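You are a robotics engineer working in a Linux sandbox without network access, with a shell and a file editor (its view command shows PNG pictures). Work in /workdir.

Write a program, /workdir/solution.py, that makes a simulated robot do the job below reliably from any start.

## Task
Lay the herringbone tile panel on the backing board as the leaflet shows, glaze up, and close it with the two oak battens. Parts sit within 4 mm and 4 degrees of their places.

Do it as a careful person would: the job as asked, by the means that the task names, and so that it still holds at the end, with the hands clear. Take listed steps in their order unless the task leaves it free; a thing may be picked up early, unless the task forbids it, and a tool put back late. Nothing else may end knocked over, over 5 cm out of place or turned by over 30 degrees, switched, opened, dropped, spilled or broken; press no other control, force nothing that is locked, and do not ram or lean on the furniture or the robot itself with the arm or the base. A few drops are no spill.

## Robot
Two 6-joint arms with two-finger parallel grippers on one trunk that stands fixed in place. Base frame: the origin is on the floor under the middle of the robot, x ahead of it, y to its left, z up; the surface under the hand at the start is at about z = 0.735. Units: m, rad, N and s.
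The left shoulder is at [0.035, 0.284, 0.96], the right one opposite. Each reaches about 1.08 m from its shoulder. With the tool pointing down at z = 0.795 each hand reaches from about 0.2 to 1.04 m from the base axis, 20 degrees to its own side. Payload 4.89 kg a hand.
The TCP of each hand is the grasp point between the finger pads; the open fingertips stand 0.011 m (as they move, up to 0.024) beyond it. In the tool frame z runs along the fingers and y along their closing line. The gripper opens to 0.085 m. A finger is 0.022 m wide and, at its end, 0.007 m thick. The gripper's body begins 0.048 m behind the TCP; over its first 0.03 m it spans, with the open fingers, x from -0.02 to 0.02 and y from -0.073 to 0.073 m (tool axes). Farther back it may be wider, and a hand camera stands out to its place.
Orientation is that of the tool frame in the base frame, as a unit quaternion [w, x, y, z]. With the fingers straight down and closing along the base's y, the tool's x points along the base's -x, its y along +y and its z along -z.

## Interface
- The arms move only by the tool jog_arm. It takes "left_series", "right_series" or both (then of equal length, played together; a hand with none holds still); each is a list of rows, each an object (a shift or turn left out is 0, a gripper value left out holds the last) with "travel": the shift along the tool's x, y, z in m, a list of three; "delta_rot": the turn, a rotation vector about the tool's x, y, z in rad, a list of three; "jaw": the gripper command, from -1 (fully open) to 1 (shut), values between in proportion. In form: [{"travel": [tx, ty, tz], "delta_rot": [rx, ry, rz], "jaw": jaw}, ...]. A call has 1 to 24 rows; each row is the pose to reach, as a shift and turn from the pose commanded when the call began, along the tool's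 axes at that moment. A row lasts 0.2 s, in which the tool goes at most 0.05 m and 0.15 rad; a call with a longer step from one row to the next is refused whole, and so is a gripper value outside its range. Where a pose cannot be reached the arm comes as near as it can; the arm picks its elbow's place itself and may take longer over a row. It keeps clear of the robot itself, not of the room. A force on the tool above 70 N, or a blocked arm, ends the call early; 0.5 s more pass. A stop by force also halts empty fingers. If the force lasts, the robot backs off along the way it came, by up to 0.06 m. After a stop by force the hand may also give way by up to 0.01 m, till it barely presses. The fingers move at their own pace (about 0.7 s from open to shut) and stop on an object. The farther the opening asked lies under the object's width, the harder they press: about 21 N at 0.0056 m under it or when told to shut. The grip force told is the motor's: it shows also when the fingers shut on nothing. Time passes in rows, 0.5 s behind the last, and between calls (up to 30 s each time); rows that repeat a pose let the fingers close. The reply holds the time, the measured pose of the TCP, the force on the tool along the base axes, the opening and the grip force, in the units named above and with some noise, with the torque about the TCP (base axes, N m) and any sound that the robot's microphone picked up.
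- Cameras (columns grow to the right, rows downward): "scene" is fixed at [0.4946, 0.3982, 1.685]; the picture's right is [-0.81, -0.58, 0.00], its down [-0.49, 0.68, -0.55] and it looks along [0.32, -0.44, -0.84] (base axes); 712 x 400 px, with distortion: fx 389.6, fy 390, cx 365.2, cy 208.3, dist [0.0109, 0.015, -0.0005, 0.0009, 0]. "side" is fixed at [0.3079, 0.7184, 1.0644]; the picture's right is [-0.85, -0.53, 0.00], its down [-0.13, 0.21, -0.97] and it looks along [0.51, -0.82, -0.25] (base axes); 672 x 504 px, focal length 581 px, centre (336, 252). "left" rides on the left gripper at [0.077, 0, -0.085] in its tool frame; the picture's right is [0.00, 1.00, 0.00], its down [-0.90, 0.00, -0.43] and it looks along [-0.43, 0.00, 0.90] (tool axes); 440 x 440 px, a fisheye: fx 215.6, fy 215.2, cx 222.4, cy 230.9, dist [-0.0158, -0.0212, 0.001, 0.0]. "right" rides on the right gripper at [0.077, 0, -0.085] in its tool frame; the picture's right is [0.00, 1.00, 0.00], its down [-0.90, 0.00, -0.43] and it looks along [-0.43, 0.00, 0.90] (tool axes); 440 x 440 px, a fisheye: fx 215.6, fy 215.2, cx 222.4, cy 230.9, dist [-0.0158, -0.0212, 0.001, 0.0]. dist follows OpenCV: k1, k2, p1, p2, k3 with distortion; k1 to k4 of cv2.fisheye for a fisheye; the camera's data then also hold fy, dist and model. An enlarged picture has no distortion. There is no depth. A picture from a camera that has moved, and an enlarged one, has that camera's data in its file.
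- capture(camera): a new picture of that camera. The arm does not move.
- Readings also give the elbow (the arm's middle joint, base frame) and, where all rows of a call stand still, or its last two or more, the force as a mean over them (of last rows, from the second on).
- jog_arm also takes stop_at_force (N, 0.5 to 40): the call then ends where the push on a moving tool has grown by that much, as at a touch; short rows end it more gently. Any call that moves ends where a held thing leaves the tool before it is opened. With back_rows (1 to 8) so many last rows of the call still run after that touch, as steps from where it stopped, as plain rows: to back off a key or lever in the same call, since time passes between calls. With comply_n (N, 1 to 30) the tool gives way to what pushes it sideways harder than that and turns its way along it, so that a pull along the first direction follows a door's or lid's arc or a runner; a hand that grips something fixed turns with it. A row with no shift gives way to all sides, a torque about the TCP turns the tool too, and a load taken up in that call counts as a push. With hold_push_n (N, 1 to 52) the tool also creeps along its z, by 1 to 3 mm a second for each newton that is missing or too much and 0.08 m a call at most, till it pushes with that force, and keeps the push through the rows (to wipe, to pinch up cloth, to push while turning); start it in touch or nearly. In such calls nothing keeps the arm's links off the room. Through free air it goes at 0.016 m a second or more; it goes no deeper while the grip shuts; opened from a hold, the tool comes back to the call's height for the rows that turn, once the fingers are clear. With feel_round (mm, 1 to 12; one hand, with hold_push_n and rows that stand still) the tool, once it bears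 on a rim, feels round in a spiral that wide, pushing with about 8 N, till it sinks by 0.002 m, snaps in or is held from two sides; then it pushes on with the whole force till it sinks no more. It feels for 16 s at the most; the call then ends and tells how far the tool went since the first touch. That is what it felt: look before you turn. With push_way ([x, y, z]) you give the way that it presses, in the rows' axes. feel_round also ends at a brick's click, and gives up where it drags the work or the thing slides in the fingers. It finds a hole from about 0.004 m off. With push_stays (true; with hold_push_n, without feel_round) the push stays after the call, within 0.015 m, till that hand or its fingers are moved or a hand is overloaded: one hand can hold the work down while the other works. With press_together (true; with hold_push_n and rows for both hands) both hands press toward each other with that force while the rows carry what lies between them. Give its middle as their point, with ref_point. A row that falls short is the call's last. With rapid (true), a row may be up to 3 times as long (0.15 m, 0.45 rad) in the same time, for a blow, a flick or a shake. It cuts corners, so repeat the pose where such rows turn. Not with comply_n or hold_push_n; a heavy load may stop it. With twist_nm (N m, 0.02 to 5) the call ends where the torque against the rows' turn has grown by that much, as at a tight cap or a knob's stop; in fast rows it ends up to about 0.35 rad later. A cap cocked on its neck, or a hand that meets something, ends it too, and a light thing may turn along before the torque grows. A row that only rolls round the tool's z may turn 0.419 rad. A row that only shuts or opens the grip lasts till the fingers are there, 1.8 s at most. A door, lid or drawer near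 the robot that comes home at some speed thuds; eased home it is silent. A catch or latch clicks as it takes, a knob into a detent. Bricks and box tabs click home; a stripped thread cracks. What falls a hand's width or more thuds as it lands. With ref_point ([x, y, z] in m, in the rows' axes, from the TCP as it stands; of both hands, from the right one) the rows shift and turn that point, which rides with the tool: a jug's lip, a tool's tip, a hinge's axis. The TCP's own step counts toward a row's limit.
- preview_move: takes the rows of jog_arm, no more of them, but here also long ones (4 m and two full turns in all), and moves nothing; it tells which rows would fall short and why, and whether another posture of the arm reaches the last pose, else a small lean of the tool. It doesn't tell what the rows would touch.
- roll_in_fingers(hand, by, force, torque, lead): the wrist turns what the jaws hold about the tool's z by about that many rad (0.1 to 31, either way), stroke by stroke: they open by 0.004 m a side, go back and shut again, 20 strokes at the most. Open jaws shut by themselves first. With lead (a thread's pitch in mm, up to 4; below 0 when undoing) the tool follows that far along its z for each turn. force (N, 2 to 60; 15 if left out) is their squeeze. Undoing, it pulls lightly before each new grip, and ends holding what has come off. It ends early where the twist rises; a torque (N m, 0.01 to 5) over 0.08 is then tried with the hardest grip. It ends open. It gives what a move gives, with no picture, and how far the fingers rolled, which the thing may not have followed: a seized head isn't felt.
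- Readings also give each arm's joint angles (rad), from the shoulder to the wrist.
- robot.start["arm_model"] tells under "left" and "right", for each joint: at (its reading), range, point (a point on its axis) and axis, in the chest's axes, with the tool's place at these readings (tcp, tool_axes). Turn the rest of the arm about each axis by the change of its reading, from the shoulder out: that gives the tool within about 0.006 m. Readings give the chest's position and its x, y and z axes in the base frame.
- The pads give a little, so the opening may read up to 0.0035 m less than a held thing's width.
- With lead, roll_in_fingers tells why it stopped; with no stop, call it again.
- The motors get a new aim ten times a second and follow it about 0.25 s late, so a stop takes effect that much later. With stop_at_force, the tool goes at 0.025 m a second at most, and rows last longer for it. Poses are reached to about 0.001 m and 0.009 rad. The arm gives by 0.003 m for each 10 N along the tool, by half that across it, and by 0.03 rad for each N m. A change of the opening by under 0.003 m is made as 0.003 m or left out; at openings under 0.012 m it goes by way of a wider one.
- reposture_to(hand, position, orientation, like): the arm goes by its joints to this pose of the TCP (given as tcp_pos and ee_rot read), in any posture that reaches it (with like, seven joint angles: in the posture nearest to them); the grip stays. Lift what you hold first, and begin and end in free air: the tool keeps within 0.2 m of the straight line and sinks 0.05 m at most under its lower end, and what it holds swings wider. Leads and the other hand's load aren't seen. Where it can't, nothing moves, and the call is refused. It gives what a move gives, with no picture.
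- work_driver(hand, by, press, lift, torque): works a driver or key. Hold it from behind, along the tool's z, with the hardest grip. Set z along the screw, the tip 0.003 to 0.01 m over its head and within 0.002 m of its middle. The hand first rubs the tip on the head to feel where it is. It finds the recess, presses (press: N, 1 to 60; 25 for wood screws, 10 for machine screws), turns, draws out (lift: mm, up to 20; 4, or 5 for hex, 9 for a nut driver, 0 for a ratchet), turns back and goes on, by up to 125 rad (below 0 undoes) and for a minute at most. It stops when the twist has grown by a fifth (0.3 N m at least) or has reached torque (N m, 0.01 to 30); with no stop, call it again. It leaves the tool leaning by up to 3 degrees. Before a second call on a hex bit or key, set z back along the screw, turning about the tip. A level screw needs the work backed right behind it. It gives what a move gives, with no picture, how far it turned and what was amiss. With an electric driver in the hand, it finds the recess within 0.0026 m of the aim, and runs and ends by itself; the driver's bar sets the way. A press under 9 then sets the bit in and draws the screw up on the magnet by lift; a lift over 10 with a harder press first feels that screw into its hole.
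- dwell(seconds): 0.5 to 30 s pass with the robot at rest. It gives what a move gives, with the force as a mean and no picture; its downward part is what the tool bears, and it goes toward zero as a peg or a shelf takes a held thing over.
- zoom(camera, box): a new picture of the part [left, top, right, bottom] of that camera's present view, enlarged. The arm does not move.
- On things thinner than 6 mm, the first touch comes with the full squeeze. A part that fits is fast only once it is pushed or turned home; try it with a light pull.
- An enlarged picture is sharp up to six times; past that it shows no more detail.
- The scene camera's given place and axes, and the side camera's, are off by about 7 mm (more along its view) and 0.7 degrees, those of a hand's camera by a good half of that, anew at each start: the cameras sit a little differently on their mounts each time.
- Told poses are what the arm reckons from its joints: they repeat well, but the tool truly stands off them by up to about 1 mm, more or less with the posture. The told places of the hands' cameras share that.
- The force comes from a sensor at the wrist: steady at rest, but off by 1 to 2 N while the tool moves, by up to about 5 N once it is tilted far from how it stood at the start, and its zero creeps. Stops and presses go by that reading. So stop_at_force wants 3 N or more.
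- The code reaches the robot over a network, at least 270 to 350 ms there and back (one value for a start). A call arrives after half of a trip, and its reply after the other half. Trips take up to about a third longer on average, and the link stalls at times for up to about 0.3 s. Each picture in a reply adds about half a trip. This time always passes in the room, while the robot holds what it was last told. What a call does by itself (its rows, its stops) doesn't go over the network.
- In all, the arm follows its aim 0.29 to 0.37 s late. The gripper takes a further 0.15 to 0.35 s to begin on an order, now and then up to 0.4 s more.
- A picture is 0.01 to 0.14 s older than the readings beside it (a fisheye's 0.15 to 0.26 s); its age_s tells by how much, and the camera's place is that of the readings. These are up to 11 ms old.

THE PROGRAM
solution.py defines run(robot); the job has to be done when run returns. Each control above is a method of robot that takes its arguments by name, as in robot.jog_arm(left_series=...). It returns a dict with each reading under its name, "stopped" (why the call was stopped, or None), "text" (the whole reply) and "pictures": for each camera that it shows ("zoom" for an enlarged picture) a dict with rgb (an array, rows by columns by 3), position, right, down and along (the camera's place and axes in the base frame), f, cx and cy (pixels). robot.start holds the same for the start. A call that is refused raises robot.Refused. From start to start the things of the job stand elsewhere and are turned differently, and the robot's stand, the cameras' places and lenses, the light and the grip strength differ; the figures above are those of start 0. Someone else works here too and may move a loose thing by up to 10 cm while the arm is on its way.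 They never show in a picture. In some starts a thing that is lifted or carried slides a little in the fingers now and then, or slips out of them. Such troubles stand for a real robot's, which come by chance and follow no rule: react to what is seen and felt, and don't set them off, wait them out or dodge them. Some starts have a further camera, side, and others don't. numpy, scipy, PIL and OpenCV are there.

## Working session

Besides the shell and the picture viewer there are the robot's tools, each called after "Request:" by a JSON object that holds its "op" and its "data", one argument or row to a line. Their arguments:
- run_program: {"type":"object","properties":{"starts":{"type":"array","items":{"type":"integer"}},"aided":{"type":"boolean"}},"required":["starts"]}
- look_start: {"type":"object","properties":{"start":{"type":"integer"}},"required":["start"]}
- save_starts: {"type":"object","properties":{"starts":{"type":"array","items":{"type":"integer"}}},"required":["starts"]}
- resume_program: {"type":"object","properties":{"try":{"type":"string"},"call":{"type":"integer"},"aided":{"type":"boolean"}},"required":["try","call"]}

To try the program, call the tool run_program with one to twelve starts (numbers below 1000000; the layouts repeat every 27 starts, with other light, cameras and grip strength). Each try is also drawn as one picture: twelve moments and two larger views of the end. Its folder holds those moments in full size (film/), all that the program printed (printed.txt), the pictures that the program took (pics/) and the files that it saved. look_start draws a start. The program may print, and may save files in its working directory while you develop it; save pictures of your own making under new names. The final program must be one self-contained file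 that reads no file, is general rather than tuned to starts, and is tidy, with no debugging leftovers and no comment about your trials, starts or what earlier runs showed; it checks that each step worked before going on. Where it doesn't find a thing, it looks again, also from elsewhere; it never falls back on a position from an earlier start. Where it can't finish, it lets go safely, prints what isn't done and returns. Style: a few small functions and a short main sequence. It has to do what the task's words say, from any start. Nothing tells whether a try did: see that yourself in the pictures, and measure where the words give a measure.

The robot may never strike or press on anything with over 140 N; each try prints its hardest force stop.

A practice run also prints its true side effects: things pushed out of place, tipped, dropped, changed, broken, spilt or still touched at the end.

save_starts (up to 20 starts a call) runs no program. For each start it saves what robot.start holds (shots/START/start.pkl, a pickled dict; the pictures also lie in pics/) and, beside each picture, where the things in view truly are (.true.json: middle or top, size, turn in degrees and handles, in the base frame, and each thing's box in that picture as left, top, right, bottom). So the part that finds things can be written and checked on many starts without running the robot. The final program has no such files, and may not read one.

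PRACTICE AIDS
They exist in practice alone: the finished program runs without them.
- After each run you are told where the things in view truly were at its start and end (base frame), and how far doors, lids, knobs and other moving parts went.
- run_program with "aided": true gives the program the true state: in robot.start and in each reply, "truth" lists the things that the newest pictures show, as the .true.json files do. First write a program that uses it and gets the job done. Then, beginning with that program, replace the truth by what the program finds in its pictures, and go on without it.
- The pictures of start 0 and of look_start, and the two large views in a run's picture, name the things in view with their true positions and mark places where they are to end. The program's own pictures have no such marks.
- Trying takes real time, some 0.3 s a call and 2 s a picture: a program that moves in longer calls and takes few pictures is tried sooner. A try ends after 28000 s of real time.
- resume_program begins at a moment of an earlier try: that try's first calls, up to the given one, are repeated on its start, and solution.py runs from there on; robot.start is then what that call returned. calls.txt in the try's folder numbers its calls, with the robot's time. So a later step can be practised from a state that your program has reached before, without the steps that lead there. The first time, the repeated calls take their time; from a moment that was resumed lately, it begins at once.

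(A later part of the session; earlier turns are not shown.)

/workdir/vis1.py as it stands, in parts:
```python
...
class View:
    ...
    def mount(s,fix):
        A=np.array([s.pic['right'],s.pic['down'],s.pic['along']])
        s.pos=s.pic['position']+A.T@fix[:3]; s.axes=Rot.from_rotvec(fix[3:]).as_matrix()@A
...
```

View /workdir/v/a.png

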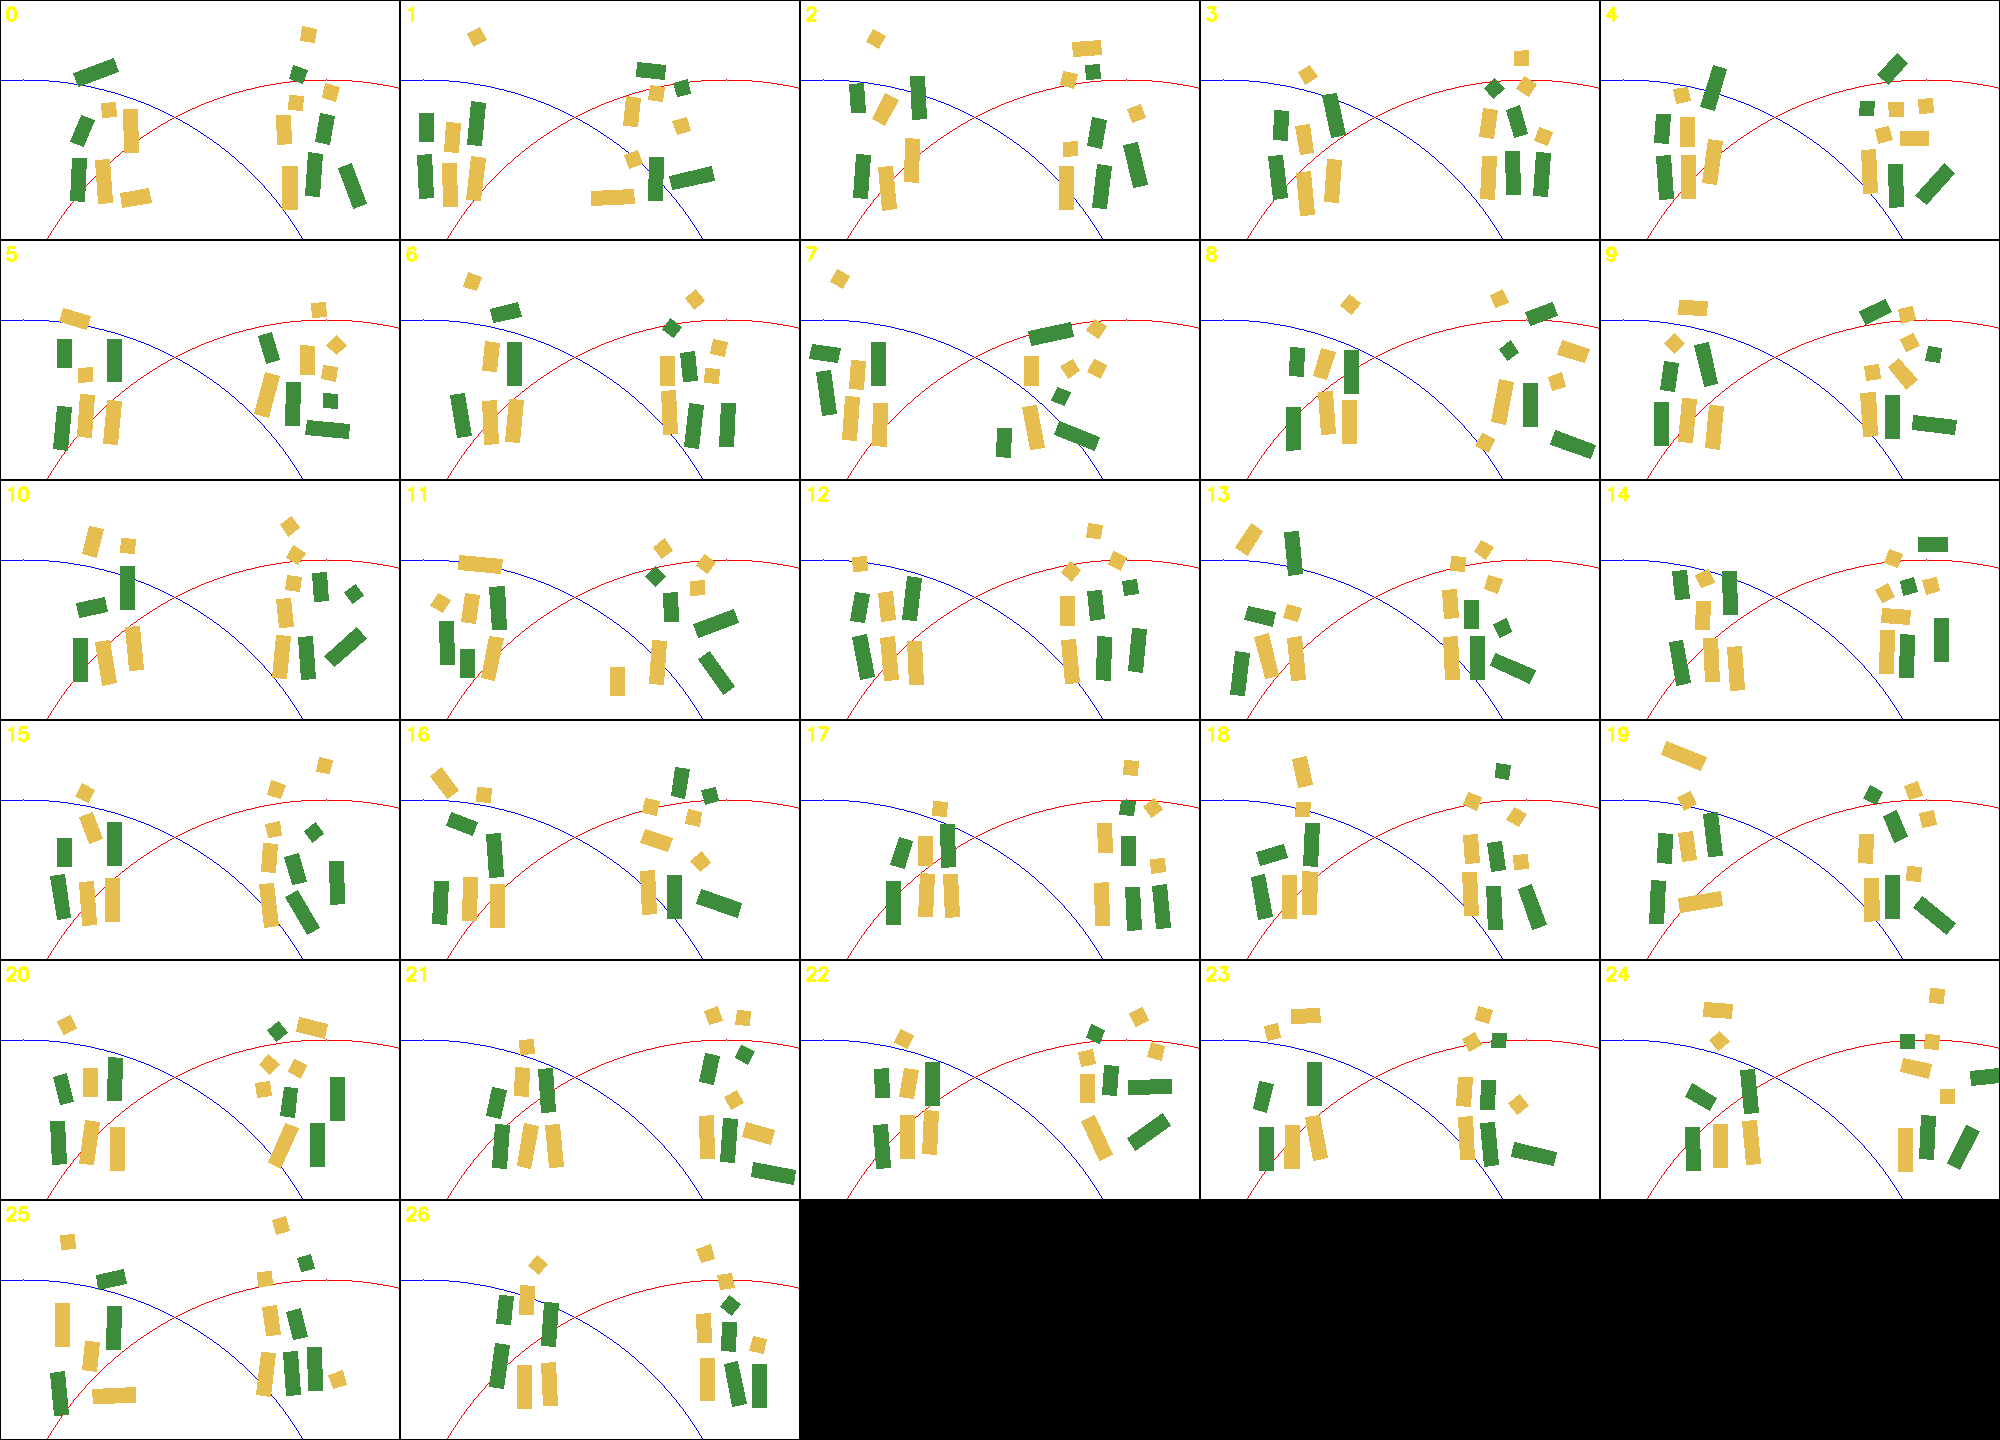

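```bash
cd /workdir; cut -c1-260 runs/007_start0/printed.txt | tail -32; cut -c1-330 runs/009_start0/printed.txt | sed -n 12,22p
```

```text
 right t 25.3 p [ 0.8204 -0.1503  0.7933] err [ 0.6 -0.2  0.4] [ 0.006  0.    -0.002] gap 0.0388 0.0 f [-0.2  0.2 -0.3] q3 1.089 None []
touch board 39 right t 28.1 p [ 0.8203 -0.1502  0.7719] err [ 0.3 -0.2 11.9] [ 0.004  0.    -0.002] gap 0.0388 0.1 f [-0.5  0.5  0.8] q3 1.096 stopped in row 10 (right hand): the force on the tool changed by as much as was asked; the commanded pose now lies on
up right t 29.3 p [ 0.8205 -0.1503  0.8019] err [ 0.2 -0.1 -0. ] [ 0.006  0.    -0.002] gap 0.0388 0.2 f [ 0.4  0.1 -0.6] q3 1.084 None []
 right t 31.5 p [ 0.8205 -0.1501  0.8021] err [0.2 0.1 0.2] [ 0.006  0.    -0.002] gap 0.0851 0.1 f [ 0.   0.2 -1. ] q3 1.082 None []
touch board 85 right t 34.6 p [ 0.8207 -0.1503  0.7602] err [ 0.7 -0.3 10.2] [ 0.004  0.    -0.002] gap 0.0851 0.0 f [-0.9  0.5  1.3] q3 1.1 stopped in row 11 (right hand): the force on the tool changed by as much as was asked; the commanded pose now lies on t
 right t 36.5 p [ 0.8192 -0.1497  0.83  ] err [-0.8  0.3  0. ] [ 0.     0.    -0.002] gap 0.0 16.8 f [ 0.  -0.3 -0.3] q3 1.065 None []
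 right t 39.1 p [ 0.7492 -0.4593  0.8302] err [-0.8  0.7  0.2] [ 0.004 -0.002 -0.002] gap 0.0 17.0 f [ 0.1  0.6 -0.1] q3 1.538 None []
 right t 40.5 p [ 0.7494 -0.4596  0.7703] err [-0.6  0.4  0.3] [ 0.     0.    -0.002] gap 0.0 18.0 f [-0.3 -0.1  0.4] q3 1.564 None []
touch table right t 42.5 p [ 0.7492 -0.4594  0.7592] err [-0.8  0.6 14.2] [ 0.     0.    -0.002] gap 0.0 16.8 f [-0.5  0.3  1.4] q3 1.567 stopped in row 6 (right hand): the force on the tool changed by as much as was asked; the commanded pose now lies on the r
 right t 44.1 p [ 0.7498 -0.4602  0.8498] err [-0.2 -0.2 -0.2] [ 0.     0.    -0.002] gap 0.0 16.8 f [-0.2 -0.3 -0.8] q3 1.52 None []
 right t 46.8 p [ 1.0535 -0.3706  0.8189] err [-0.4 -0.1  0.2] [-0.006  0.003  0.001] gap 0.0 16.8 f [-0.1  2.2 -1.6] q3 0.773 None []
 right t 47.9 p [ 1.0742 -0.3706  0.7879] err [ 0.3 -0.1  1.2] [-0.     0.001  0.001] gap 0.0 17.2 f [-0.7  1.8 -1.5] q3 0.614 None []
touch tile right t 50.4 p [ 1.0742 -0.3709  0.7791] err [ 0.3 -0.4  8.4] [ 0.    -0.001  0.001] gap 0.0 16.4 f [-0.5  2.2  0.1] q3 0.614 stopped in row 8 (right hand): the force on the tool changed by as much as was asked; the commanded pose now lies on the ro
press right t 52.1 p [ 1.0742 -0.3708  0.779 ] err [0.  0.1 0.9] [ 0.    -0.001  0.001] gap 0.0 16.7 f [-0.4  2.3  1. ] q3 0.614 None []
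drag right t 55.3 p [ 1.0139 -0.3908  0.7789] err [-0.3  0.1  0.8] [ 0.001 -0.003 -0.001] gap 0.0 17.3 f [1.5 3.6 1.4] q3 1.002 None []
   truth {'name': 'square cream tile', 'centre': [1.026, -0.391, 0.744], 'size': [0.039, 0.039, 0.018], 'yaw': -100.0, 'tilt': 0, 'foot_top_z': [0.735, 0.753]}
drag right t 58.6 p [ 0.9741 -0.4206  0.7788] err [-0.1  0.3  0.7] [ 0.002 -0.003  0.001] gap 0.0 16.9 f [1.1 3.9 1. ] q3 1.196 None []
   truth {'name': 'square cream tile', 'centre': [0.986, -0.421, 0.744], 'size': [0.039, 0.039, 0.018], 'yaw': -100.0, 'tilt': 0, 'foot_top_z': [0.735, 0.753]}
 right t 60.6 p [ 0.9736 -0.4209  0.8372] err [-0.6  0.  -0.9] [-0.     0.001  0.001] gap 0.0 16.8 f [-0.3  2.1 -2.1] q3 1.204 None []
 right t 63.3 p [ 0.6606 -0.3197  0.8294] err [-0.4  0.3 -0.6] [-0.002 -0.002  0.002] gap 0.0524 0.0 f [ 0.2  0.1 -0.6] q3 1.808 None []
 right t 65.7 p [ 0.6609 -0.3194  0.7589] err [-0.1  0.6 -1.1] [0.    0.002 0.002] gap 0.0524 0.1 f [ 0.  -0.2  0. ] q3 1.838 None []
grip right t 68.1 p [ 0.6609 -0.3194  0.7593] err [-0.1  0.6 -0.7] [0.    0.    0.002] gap 0.0391 20.8 f [-0.3 -0.2  0.1] q3 1.838 None []
 right t 69.5 p [ 0.6607 -0.3195  0.8091] err [-0.3  0.5 -0.9] [0.    0.002 0.002] gap 0.0391 20.6 f [ 0.  -0.4 -2.4] q3 1.817 None []
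 right t 72.7 p [ 0.8204 -0.149   0.8096] err [ 0.4  1.  -0.4] [-0.002  0.002  0.002] gap 0.0391 20.8 f [-0.3  0.1 -2. ] q3 1.075 None []
   truth {'name': 'long cream tile', 'centre': [0.82, -0.15, 0.794], 'size': [0.119, 0.039, 0.018], 'yaw': 0.0, 'tilt': 0, 'foot_top_z': [0.785, 0.803]}
 right t 74.9 p [ 0.8201 -0.1493  0.7849] err [ 0.1  0.7 -0.1] [0.    0.    0.002] gap 0.0391 20.4 f [-0.1  0.1 -1.7] q3 1.089 None []
set down right t 77.1 p [ 0.8202 -0.1494  0.7733] err [ 0.2  0.6 13.3] [0.    0.    0.002] gap 0.0391 20.5 f [-1.2 -0.2  2.5] q3 1.093 stopped in row 7 (right hand): the force on the tool changed by as much as was asked; the commanded pose now lies on the row'
   truth {'name': 'long cream tile', 'centre': [0.821, -0.149, 0.758], 'size': [0.119, 0.039, 0.018], 'yaw': 0.0, 'tilt': 0, 'foot_top_z': [0.749, 0.767]}
open right t 79.2 p [ 0.8202 -0.1494  0.7733] err [0. 0. 0.] [0.    0.    0.002] gap 0.0441 0.0 f [-0.3 -0.1 -0.1] q3 1.094 None []
 right t 80.4 p [ 0.8199 -0.1499  0.8028] err [-0.3 -0.5 -0.5] [0.    0.    0.002] gap 0.0441 0.1 f [ 0.   0.1 -0.8] q3 1.082 None []
   truth {'name': 'long cream tile', 'centre': [0.821, -0.149, 0.758], 'size': [0.119, 0.039, 0.018], 'yaw': 0.0, 'tilt': 0, 'foot_top_z': [0.749, 0.767]}
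 right t 83.1 p [ 0.8198 -0.1496  0.8633] err [-0.4 -0.2  0. ] [0.    0.002 0.002] gap 0.0851 0.0 f [-0.1  0.2 -0.2] q3 1.033 None []
```

```bash
cd /workdir; ls runs/009_start0 runs/009_start0/pics | head -50; cat runs/009_start0/pics/$(ls runs/009_start0/pics | grep json | sed -n 5p); df -h . | tail -1; du -sh runs; grep -n "stopped in row" runs/007_start0/printed.txt | head -1 | cut -c130-600
```

```text
runs/009_start0:
calls.txt
data.pkl
film
film.png
pics
printed.txt
solution.py

runs/009_start0/pics:
000_left.json
000_left.png
000_right.json
000_right.png
000_scene.json
000_scene.png
000_side.json
000_side.png
004_right.json
004_right.png
006_right.json
006_right.png
009_right.json
009_right.png
011_right.json
011_right.png
014_right.json
014_right.png
015_zoom.json
015_zoom.png
017_zoom.json
017_zoom.png
020_zoom.json
020_zoom.png
022_zoom.json
022_zoom.png
025_zoom.json
025_zoom.png
027_zoom.json
027_zoom.png
{"position": [0.7958, -0.0663, 0.9551], "right": [0.9976, 0.0693, -0.0016], "down": [0.0632, -0.9004, 0.4305], "along": [0.0283, -0.4296, -0.9026], "f": 215.6, "cx": 222.4, "cy": 230.9, "fy": 215.2, "dist": [-0.0158, -0.0212, 0.001, 0.0], "model": "fisheye", "age_s": 0.199}/dev/vda        252G  1.7G   80G   3% /
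145M	runs
1] q3 1.098 stopped in row 7 (right hand): the force on the tool changed by as much as was asked; the commanded pose now lies on the row's line, as far along as the tool got []
```

```bash
mkdir -p /workdir/src; cd /workdir/src; cat > a_geometry.py <<'E'
"""Lays the herringbone tile panel on its backing board and closes it with the two oak battens.

Each tile is gripped from above, set down just beside its place, where the fingers have room,
and slid home with a fingertip. The battens go onto their pegs last.

A flat thing is a box: (x, y, yaw, length, width). A hand's height is that of its fingertips.
"""
from dataclasses import dataclass

import cv2
import numpy as np
from scipy import ndimage
from scipy.optimize import least_squares
from scipy.spatial import Delaunay
from scipy.spatial.transform import Rotation

TABLE, FLOOR, THICK = 0.735, 0.749, 0.018  # table top, board's floor; tiles, rails and battens
TRAVEL = 0.785
CELL, JOINT, RAIL, PEG = 0.040, 0.0008, 0.020, 0.0085
BOARD = (0.240, 0.320)
TILE_SIZES = [(cells * CELL - JOINT, CELL - JOINT) for cells in (3, 2, 1)]
HOLE_SPANS = {0.200: 0.140, 0.300: 0.210}  # by the batten's length
NORMALS = np.array([[1.0, 0], [0, 1], [-1, 0], [0, -1]])

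# The leaflet's steps 2 to 7: colour, first column and row from the rails' corner, columns, rows.
PATTERN = [
    ("cream", 0, 0, 1, 1), ("green", 1, 0, 3, 1), ("green", 0, 1, 3, 1),
    ("green", 0, 2, 2, 1), ("green", 0, 3, 1, 1), ("cream", 0, 4, 1, 1),
    ("cream", 1, 3, 1, 2), ("cream", 2, 2, 1, 3), ("cream", 3, 1, 1, 3),
    ("cream", 4, 0, 1, 3), ("cream", 5, 0, 1, 2), ("cream", 6, 0, 1, 1),
    ("green", 6, 1, 1, 1), ("green", 5, 2, 2, 1), ("green", 4, 3, 3, 1),
    ("green", 3, 4, 3, 1), ("cream", 6, 4, 1, 1),
]


class Mishap(Exception):
    """A step did not go as planned; the robot looks again and tries anew."""


class Stuck(Exception):
    """The job cannot be finished."""


@dataclass(eq=False)
class Part:
    """A tile or batten, or the place for one; base is the height of its underside."""
    colour: str
    box: np.ndarray
    base: float = FLOOR

    @property
    def kind(self):
        return self.colour, round(self.box[3] / RAIL)

    @property
    def top(self):
        return self.base + THICK

    @property
    def period(self):
        return np.pi / 2 if self.box[3] == self.box[4] else np.pi


# ---------------------------------------------------------------- geometry

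def turn(angle):
    return np.array([[np.cos(angle), -np.sin(angle)], [np.sin(angle), np.cos(angle)]])


def wrap(angle, period):
    return (angle + period / 2) % period - period / 2


def apart(a, b):
    return np.hypot(a[..., 0] - b[..., 0], a[..., 1] - b[..., 1])


def to_world(frame, things):
    """Points or boxes given in a box's own frame, in the frame that the box is given in."""
    out = np.array(things, float)
    out[..., :2] = frame[:2] + out[..., :2] @ turn(frame[2]).T
    out[..., 2:3] += frame[2]
    return out


def to_local(frame, things):
    out = np.array(things, float)
    out[..., :2] = (out[..., :2] - frame[:2]) @ turn(frame[2])
    out[..., 2:3] -= frame[2]
    return out


def corners(box):
    return to_world(box, np.array([[1, 1], [-1, 1], [-1, -1], [1, -1]]) * box[3:] / 2)


def boxes(xy, yaw, length, width):
    return np.stack(np.broadcast_arrays(xy[..., 0], xy[..., 1], yaw, length, width), -1)


def grid(xs, ys):
    return np.stack(np.meshgrid(xs, ys), -1)


def clearance(these, others):
    """How far each of these boxes stays from the nearest of the others; below 0 they overlap."""
    def along_sides(a, b):
        (x, y, yaw, length, width), (bx, by, byaw, blength, bwidth) = np.moveaxis(a, -1, 0), np.moveaxis(b, -1, 0)
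        cos, sin = abs(np.cos(byaw - yaw)), abs(np.sin(byaw - yaw))
        ahead = abs((bx - x) * np.cos(yaw) + (by - y) * np.sin(yaw))
        aside = abs((by - y) * np.cos(yaw) - (bx - x) * np.sin(yaw))
        return np.maximum(ahead - (length + blength * cos + bwidth * sin) / 2,
                          aside - (width + blength * sin + bwidth * cos) / 2)

    a, b = np.asarray(these)[..., None, :], np.reshape(others, (-1, 5))
    return np.maximum(along_sides(a, b), along_sides(b, a)).min(-1, initial=1)


def on_board(left, far, across, deep, joint=0.0):
    """The box, in the board's frame, that starts so far from the left and the far rail."""
    middle = np.array(BOARD) / 2 - RAIL - [far + deep / 2, left + across / 2]
    return np.r_[middle, np.pi / 2 * (across > deep), max(across, deep) - joint, min(across, deep) - joint]


TILE_PLACES = [Part(colour, on_board(*CELL * np.array(cells), JOINT)) for colour, *cells in PATTERN]
BATTEN_PLACES = [Part("oak", on_board(0.280, 0, RAIL, 0.200)), Part("oak", on_board(0, 0.200, 0.300, RAIL))]
RAILS = [on_board(-RAIL, -RAIL, BOARD[1], RAIL), on_board(-RAIL, -RAIL, RAIL, BOARD[0])]
PEGS = [to_world(place.box, [end * span / 2, 0, 0, PEG, PEG])
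        for place, span in zip(BATTEN_PLACES, HOLE_SPANS.values()) for end in (-1, 1)]
MAT = np.array([0, 0, 0, 0.260, 0.340])
LEAFLET = np.array([0.240, 0, 0, 0.200, 0.420])

E
cat > b_vision.py <<'E'

# ---------------------------------------------------------------- vision

class View:
    """A picture of a hand's fisheye camera, to be read at points of the room."""

    def __init__(self, picture, tcp, tool, gap, mount):
        self.picture, self.tcp, self.tool, self.gap = picture, tcp, tool, gap
        self.rgb = picture["rgb"].astype(np.float32)
        self.remount(mount)

    def remount(self, mount):
        """Correct the camera's told place by a shift and a turn along its own axes."""
        told = np.array([self.picture[axis] for axis in ("right", "down", "along")])
        self.eye = self.picture["position"] + mount[:3] @ told
        self.axes = Rotation.from_rotvec(mount[3:]).as_matrix() @ told

    def rays(self, xy, z):
        return np.concatenate([xy, np.full_like(xy[..., :1], z)], -1) - self.eye

    def hidden(self, rays):
        """Which rays meet the gripper's own fingers or body."""
        eye, rays = (self.eye - self.tcp) @ self.tool, rays @ self.tool
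        tip, hit = 0.026 - 0.013 * (self.gap / 0.085) ** 3, False
        for x in (0.014, 0, -0.013):
            share = (x - eye[0]) / np.minimum(rays[..., 0], -1e-6)
            y, z = abs(eye[1] + share * rays[..., 1]) - self.gap / 2, eye[2] + share * rays[..., 2]
            finger = (y > -0.002 - np.maximum(0, -0.024 - z)) & (y < 0.013 + 2.5 * np.maximum(0, tip - 0.025 - z))
            hit = hit | (share < 1) & ((z < -0.046) | (z < tip) & finger)
        return hit

    def sample(self, xy, z):
        """The colours of points at height z, and which of them are in sight."""
        pic, rays = self.picture, self.rays(xy, z)
        right, down, along = np.moveaxis(rays @ self.axes.T, -1, 0)
        radius = np.hypot(right, down) + 1e-9
        angle = np.arctan2(radius, along)
        gain = angle * np.polyval([*pic["dist"][::-1], 1], angle ** 2) / radius
        u, v = pic["f"] * gain * right + pic["cx"] - 0.5, pic["fy"] * gain * down + pic["cy"] - 0.5
        seen = (angle < 1.02) & (np.minimum(u, v) > 2) & (u < self.rgb.shape[1] - 3) & (v < self.rgb.shape[0] - 3)
        rgb = cv2.remap(self.rgb, *(np.float32(a).reshape(len(u), -1) for a in (u, v)), cv2.INTER_CUBIC)
        return np.maximum(rgb, 5).reshape(*u.shape, 3), seen & ~self.hidden(rays)

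    def from_above(self, middle, half, z, pixel):
        """A square of the plane at height z: its points, their tones, and which are in sight."""
        steps = np.arange(-round(half / pixel), round(half / pixel) + 1) * pixel
        xy = grid(steps + middle[0], steps + middle[1])
        rgb, seen = self.sample(xy, z)
        return xy, tones(rgb), seen

    def face(self, box, z, rim=0.004):
        """The tones that are in sight on a box's top."""
        xs, ys = (np.arange(rim - side / 2, side / 2 - rim, 0.002) for side in box[3:])
        rgb, seen = self.sample(to_world(box, grid(xs, ys)), z)
        return tones(rgb)[seen], seen.mean()


def tones(rgb):
    """Brightness, redness and blueness, as logarithms."""
    red, green, blue = np.moveaxis(np.log(rgb), -1, 0)
    return np.stack([green, red - green, blue - green], -1)


def find_boxes(view, middle, half, z, sizes, pixel=0.0015, least=0.3):
    """Boxes of the given sizes that show an edge on all four sides, the clearest first."""
    xy, tone, seen = view.from_above(middle, half, z, pixel)
    image, n = np.float32(tone * [1, 2, 2]), len(xy)
    seen = cv2.erode(np.uint8(seen), np.ones((3, 3)))
    best, yaws = np.zeros((2, len(sizes), n, n), np.float32)
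    for degrees in range(0, 90, 3):
        spin = cv2.getRotationMatrix2D(((n - 1) / 2, (n - 1) / 2), degrees, 1)
        turned, mask = cv2.warpAffine(image, spin, (n, n)), cv2.warpAffine(seen, spin, (n, n), flags=cv2.INTER_NEAREST)
        dx = np.linalg.norm(cv2.blur(cv2.Sobel(turned, -1, 1, 0), (1, 5)), axis=-1)
        dy = np.linalg.norm(cv2.blur(cv2.Sobel(turned, -1, 0, 1), (5, 1)), axis=-1)
        lines = np.tanh(dx - dy) * mask
        for i, size in enumerate(sizes):
            for quarter in range(len(set(size))):
                w, h = (round(side / 2 / pixel) for side in size[::1 - 2 * quarter])
                upright, level = cv2.blur(lines.clip(0), (1, 2 * h - 3)), cv2.blur((-lines).clip(0), (2 * w - 3, 1))
                sides = [np.roll(upright, w, 1), np.roll(upright, -w, 1), np.roll(level, h, 0), np.roll(level, -h, 0)]
                score = 0.7 * np.minimum.reduce(sides) + 0.075 * sum(sides)
                score = cv2.warpAffine(score, spin, (n, n), flags=cv2.WARP_INVERSE_MAP | cv2.INTER_LINEAR)
                better = score > best[i]
                best[i][better], yaws[i][better] = score[better], np.radians(degrees + 90 * quarter)
    peaks = np.argwhere((best == ndimage.maximum_filter(best, (1, 11, 11))) & (best > least))
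    return [np.r_[xy[row, column], yaws[i, row, column], sizes[i]]
            for i, row, column in sorted(peaks, key=lambda peak: -best[tuple(peak)])]


def edge_points(view, box, side, z, reach):
    """Points on the innermost clear edge near one side of a box."""
    span = box[4 - side % 2] / 2 - 0.003 - reach / 2
    count = int(np.clip(span / 0.004, 5, 20))
    outward = box[3 + side % 2] / 2 + np.arange(-reach - 0.003, reach + 0.003, 0.00025)
    xy = to_world(box, grid(outward, np.linspace(-span, span, 5 * count)) @ turn(side * np.pi / 2).T)
    rgb, seen = view.sample(xy, z)
    xy, rgb, seen = (a.reshape(count, 5, *a.shape[1:]).mean(1) for a in (xy, rgb, seen))
    change = ndimage.gaussian_filter1d(rgb, 2, axis=1, order=1) / rgb.mean((1, 2), keepdims=True)
    change = np.linalg.norm(2.5 * change - 1.5 * change.mean(-1, keepdims=True), axis=-1)
    points = []
    for line, strength, clear in zip(xy, change, seen == 1):
        inner = (strength * clear)[11:-11]
        peaks = (inner > strength[10:-12]) & (inner >= strength[12:-10]) & (inner > max(0.5 * inner.max(), 0.008))
        at = peaks.argmax() + 11
        if peaks.any() and clear[at - 8:at + 8].all():
            before, peak, after = strength[at - 1:at + 2]
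            points.append(line[at] + (line[at + 1] - line[at]) * (before - after) / (2 * (before + after) - 4 * peak))
    return np.reshape(points, (-1, 2))


def fit_box(view, box, tops, reaches=(0.004, 0.002), rise=0.0):
    """Shift and turn a box onto its edges, and let it rise or sink by about `rise`.

    Returns the box, how far it rose, and how many points bear out each of its sides.
    """
    tops, start = np.broadcast_to(tops, 4), box
    change = np.zeros(4)

    def misfit(change):
        xy = view.eye[:2] + rays[:, :2] * ((tops[sides] + change[3] - view.eye[2]) / rays[:, 2])[:, None]
        outward = (to_local(start[:3] + change[:3], xy) * NORMALS[sides]).sum(1)
        return np.r_[outward - start[3 + sides % 2] / 2, change * [0.01, 0.01, 0.0005, 0.0005 / (rise + 1e-5)]]

    for reach in reaches:
        edges = [view.rays(edge_points(view, box, side, z, reach), z) for side, z in enumerate(tops + change[3])]
        rays, sides = np.concatenate(edges), np.repeat(range(4), [len(edge) for edge in edges])
        change = least_squares(misfit, change, loss="cauchy", f_scale=0.0005, x_scale=[1, 1, 20, 1]).x
        box = start + np.r_[change[:3], 0, 0]
    return box, change[3], np.bincount(sides[abs(misfit(change)[:-4]) < 0.0008], minlength=4)


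def fit_board(view, board, reaches=(0.003, 0.002)):
    """The board's outline: the rails' tops at the far and the left side, its floor at the others."""
    box, _, support = fit_box(view, board, [FLOOR + THICK, FLOOR + THICK, FLOOR, FLOOR], reaches)
    return box, support


def find_holes(view, middle, half, z):
    """The middles of small dark round spots."""
    xy, tone, seen = view.from_above(middle, half, z, 0.001)
    light = cv2.GaussianBlur(np.float32(tone[..., 0]), (0, 0), 0.8)
    dark = cv2.morphologyEx(light, cv2.MORPH_BLACKHAT, cv2.getStructuringElement(cv2.MORPH_ELLIPSE, (13, 13)))
    _, labels, stats, _ = cv2.connectedComponentsWithStats(np.uint8(dark > 0.3), connectivity=4)
    spots = [labels == i for i, (_, _, w, h, area) in enumerate(stats) if max(w, h) < 14 and area > 25]
    return [xy[spot].mean(0) for spot in spots if seen[ndimage.binary_dilation(spot, iterations=2)].all()]


def colour_of(view, box, z, grey):
    """What a box's top is made of, or None if it is not one even face."""
    tone, share = view.face(box, z)
    if share < 0.5:
        return None
    light, red, blue = np.median(tone, 0) - grey
    STATS.append((box, z, light, red, blue, np.ptp(np.percentile(tone, [8, 92], axis=0), axis=0), view))  #D
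    if np.ptp(np.percentile(tone[:, 1], [8, 92])) > 0.4:
        return None
    return "oak" if red > 0.25 else "green" if red < -0.03 else "cream"


def find_parts(view, middle, half, base, grey):
    """The tiles and battens that lie near a point with their undersides at a given height."""
    top, parts = base + THICK, []
    found = find_boxes(view, middle, half, top, TILE_SIZES, least=0.45)
    holes = find_holes(view, middle, half + 0.1, top)
    found += [np.r_[(a + b) / 2, np.arctan2(*(b - a)[::-1]), length, RAIL]
              for i, a in enumerate(holes) for b in holes[:i]
              for length, span in HOLE_SPANS.items() if abs(apart(a, b) - span) < 0.05 * span]
    for box in found:
        if clearance(box, [part.box for part in parts]) > -0.005:
            box, _, support = fit_box(view, box, top)
            colour = colour_of(view, box, top, grey)
            if colour and (colour == "oak") == (box[4] == RAIL) and (support >= 2).sum() >= 3 - (colour == "oak"):
                parts.append(Part(colour, box, base))
    return parts


def find_mount(sightings, mount):
    """The camera's mounting with which the same parts, seen from several sides, coincide."""
    spots = np.array([part.box[:2] for _, part in sightings])
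    same = (apart(spots[:, None], spots) < 0.02) * 1.0
    rays = [view.axes @ view.rays(part.box[:2], part.top) for view, part in sightings]

    def scatter(mount):
        for view in {view for view, _ in sightings}:
            view.remount(mount)
        ways = [ray @ view.axes for ray, (view, _) in zip(rays, sightings)]
        xy = np.array([view.eye[:2] + way[:2] * (part.top - view.eye[2]) / way[2]
                       for way, (view, part) in zip(ways, sightings)])
        return np.r_[(xy - same @ xy / same.sum(1, keepdims=True)).ravel(), mount * np.repeat([0.05, 0.03], 3)]

    result = least_squares(scatter, mount, loss="soft_l1", f_scale=0.0005, x_scale="jac")
    log('mount', result.x * 1000, 'n', len(sightings), 'mad', np.median(abs(result.fun)) * 1000)  #D
    return result.x

E
cat > c_hand.py <<'E'

# ---------------------------------------------------------------- the arms

class Hand:
    """One arm. Its aim is the commanded fingertip position, yaw and lean (a turn about x and y)."""
    TIP, OPEN = 0.024, 0.085

    def __init__(self, robot, side):
        self.robot, self.side = robot, side
        self.base = np.array(robot.start["arm_model"][side]["point"][0][:2])
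        self.sign = np.sign(self.base[1])
        self.mount, self.grey = np.zeros(6), np.zeros(3)
        self.read(robot.start)
        self.aim = np.r_[self.tip, np.arctan2(-self.tool[1, 0], -self.tool[0, 0]), 0, 0]

    def read(self, reply):
        self.tcp = np.array(reply[self.side + "_tcp_pos"])
        self.tool = Rotation.from_quat(np.roll(reply[self.side + "_ee_rot"], -1)).as_matrix()
        self.tip = self.tcp + self.TIP * self.tool[:, 2]
        self.gap, self.force = reply[self.side + "_finger_gap"], np.array(reply[self.side + "_wrist_force"])

    def bearing(self, xy):
        return np.arctan2(xy[1] - self.base[1], xy[0] - self.base[0])

    def reaches(self, xy, z=TRAVEL, lean=0.0, back=0.0):
        """Whether the fingertips get to `back` before a point, leaning outward, with the elbow still bent."""
        tool = 0.266 + back
        wrist = np.sqrt((apart(xy, self.base) - tool * np.sin(lean)) ** 2 - 0.134 ** 2)
        return np.hypot(wrist - 0.1 * np.cos(lean), z + tool * np.cos(lean) - 0.1 * np.sin(lean) - 0.96) < 0.80

    def least_lean(self, xy, z, back=0.0):
        leans = np.r_[0, np.arange(0.1, 0.79, 0.02)]
        fits = self.reaches(xy, z, leans, back)
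        return leans[fits.argmax() if fits.any() else -1]

    def stance(self, xy, z, yaw=None, lean=0.0, back=0.0):
        """The aim that points the fingers at a point from `back` away."""
        bearing = self.bearing(xy)
        outward = np.array([np.cos(bearing), np.sin(bearing)])
        return np.r_[xy[:2] - back * np.sin(lean) * outward, z + back * np.cos(lean),
                     bearing if yaw is None else yaw, lean * outward[1], -lean * outward[0]]

    def tool_pose(self, aim):
        axes = (Rotation.from_rotvec([*aim[4:], 0]) * Rotation.from_rotvec([0, 0, aim[3]])).as_matrix() * [-1, 1, -1]
        return aim[:3] - self.TIP * axes[:, 2], axes

    def move(self, goal, gap=None, step=0.04, feel=None):
        """Go straight to an aim. Returns whether something stopped the hand on the way."""
        way = goal - self.aim
        count = int(max(np.linalg.norm(way[:3]) / step, (abs(way[3]) + np.hypot(*way[4:])) / 0.14)) + 1
        path = self.aim + np.linspace(0, 1, count + 1)[1:, None] * way
        options = {"stop_at_force": feel} if feel else {}
        for first in range(0, count, 24):
            (origin, axes), rows = self.tool_pose(self.aim), []
            for tcp, tool in map(self.tool_pose, path[first:first + 24]):
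                rows.append({"travel": ((tcp - origin) @ axes).tolist(),
                             "delta_rot": Rotation.from_matrix(axes.T @ tool).as_rotvec().tolist()})
            if gap is not None:
                rows[0]["jaw"] = 1 - 2 * gap / self.OPEN
            reply = self.robot.jog_arm(**{self.side + "_series": rows}, **options)
            self.read(reply)
            self.aim = path[first:first + 24][-1]
            trace(self, goal, gap, feel, reply)  #D
            if reply["stopped"]:
                done = (self.tip - goal[:3]) @ way[:3] / (way[:3] @ way[:3] + 1e-12)
                self.aim = goal + np.clip(done, -1, 0) * way
            if np.linalg.norm(self.tip - self.aim[:3]) > 0.005:
                log('RESYNC', self.tip - self.aim[:3])  #D
                self.aim[:3] = self.tip
            if reply["stopped"]:
                return True
        return False

    def to_height(self, z, **options):
        return self.move(np.r_[self.aim[:2], z, self.aim[3:]], **options)

    def lower(self, z, feel=4):
        """Go down gently. Returns whether the hand touched something."""
        return self.to_height(z, step=0.0025, feel=feel)

    def rise(self):
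        if self.aim[2] < TRAVEL - 0.004:
            self.to_height(TRAVEL)

    def grip(self, gap):
        self.move(self.aim, gap)

    def travel(self, goal, gap=None):
        """Go to an aim above the parts, round the leaflet if either end lies beside it."""
        self.rise()
        near, far = sorted([self.aim, goal], key=lambda aim: aim[0])
        stops = [np.r_[min(near[0], 0.88), far[1:]]] if far[0] > 0.96 and abs(near[1] - far[1]) > 0.06 else []
        for stop in stops + [goal]:
            if self.move(stop, gap):
                raise Mishap("the hand was stopped on its way")

    def look(self):
        picture = self.robot.capture(camera=self.side)["pictures"][self.side]
        record(self, picture)  #D
        return View(picture, self.tcp, self.tool, self.gap, self.mount)

    def look_at(self, xy, back, yaw=None):
        """A picture of a point on the table, with the open fingers `back` away from it."""
        z = TABLE + THICK
        self.travel(self.stance(xy, z, yaw, self.least_lean(xy, z, back), back), self.OPEN)
        if self.gap < self.OPEN - 0.002:
            self.grip(self.OPEN)
        return self.look()

    def park(self):
        aim = np.array([0.5, 0.48 * self.sign, 0.95, 0, 0, 0])
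        if apart(self.aim, aim) > 0.01:
            self.travel(aim)

E
cat > dev.py <<'E'

import pickle, time, traceback
np.set_printoptions(precision=1, suppress=True, linewidth=250)
STATS, PICS, DEV = [], [], dict(clock=0, truth=None, n=0, lines=[])
def log(*a):
    DEV['lines'].append(' '.join(str(x) for x in ('%6.1f c%d' % (DEV['clock'], DEV['n']), *a)))
def trace(h, goal, gap, feel, r):
    DEV['clock'] = r['clock']
    extra = [k + ':' + str(v)[:80] for k, v in r.items() if not k.startswith(('left', 'right', 'chest', 'text', 'truth', 'pictures', 'stopped', 'clock'))]
    log('   mv', h.side[0], h.tip * 1000, 'err', (h.tip - goal[:3]) * 1000, 'yaw %.2f lean %.2f' % (goal[3], np.hypot(*goal[4:])), 'gap', gap, h.gap, 'f', h.force, 'q3 %.2f' % r[h.side + '_joint angles'][3], ('touch' if 'as much as was asked' in r['stopped'] else 'STOP ' + r['stopped']) if r['stopped'] else '', *extra)
def record(h, picture):
    p = dict(picture); p['rgb'] = cv2.imencode('.png', p['rgb'][..., ::-1])[1]
    PICS.append(dict(side=h.side, pic=p, tcp=h.tcp, tool=h.tool, gap=h.gap, mount=h.mount, grey=h.grey, clock=DEV['clock'], truth=DEV['truth'], call=DEV['n']))
    log('   pic', len(PICS) - 1)
class Spy:
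    def __init__(s, robot): s._r = robot; s.start = robot.start; s.Refused = robot.Refused; DEV['truth0'] = robot.start.get('truth')
    def __getattr__(s, name):
        def call(**k):
            r = getattr(s._r, name)(**k); DEV['n'] += 1
            if 'truth' in r: DEV['truth'] = r['truth']
            return r
        return call
def dump():
    open('log.txt', 'w').write('\n'.join(DEV['lines']) + '\n')
    pickle.dump(dict(pics=PICS, truth0=DEV.get('truth0')), open('data.pkl', 'wb'))
E
cat > survey_test.py <<'E'
def run(robot):
    robot = Spy(robot)
    try:
        L, R = Hand(robot, 'left'), Hand(robot, 'right')
        L.park()
        v = R.look_at(np.array([.80, -.1]), .20, 0)
        b = find_boxes(v, (.84, -.08), .36, FLOOR + THICK / 2, [BOARD], .003, .2)[0]; b[2] = wrap(b[2], np.pi)
        b, s = fit_board(v, b, (.008, .004, .002)); log('board', b * 1000, s)
        for h in (R, L):
            for x, y, back, yaw in ((.72, .05, .16, 0), (.72, .33, .16, 0), (.88, .33, .16, 0), (1.02, .33, .16, 0), (.82, .30, .11, 1.6), (.78, .28, .11, 2.6), (.80, .30, .11, -1.6)):
                h.look_at(np.array([x, b[1] + h.sign * y]), back, yaw * -h.sign)
            h.park()
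    except Exception: log(traceback.format_exc())
    dump()
E
cd ..; cat src/a_geometry.py src/b_vision.py src/c_hand.py src/dev.py src/survey_test.py > solution.py; python -c "import solution as s; print(s.PEGS, s.TILE_PLACES[1], s.BATTEN_PLACES)"
```

```text
[array([-0.1, -0.2,  0. ,  0. ,  0. ]), array([ 0.1, -0.2,  0. ,  0. ,  0. ]), array([-0.1, -0.1,  1.6,  0. ,  0. ]), array([-0.1,  0.1,  1.6,  0. ,  0. ])] Part(colour='green', box=array([0.1, 0. , 1.6, 0.1, 0. ]), base=0.749) [Part(colour='oak', box=array([-0. , -0.2,  0. ,  0.2,  0. ]), base=0.749), Part(colour='oak', box=array([-0.1, -0. ,  1.6,  0.3,  0. ]), base=0.749)]
```

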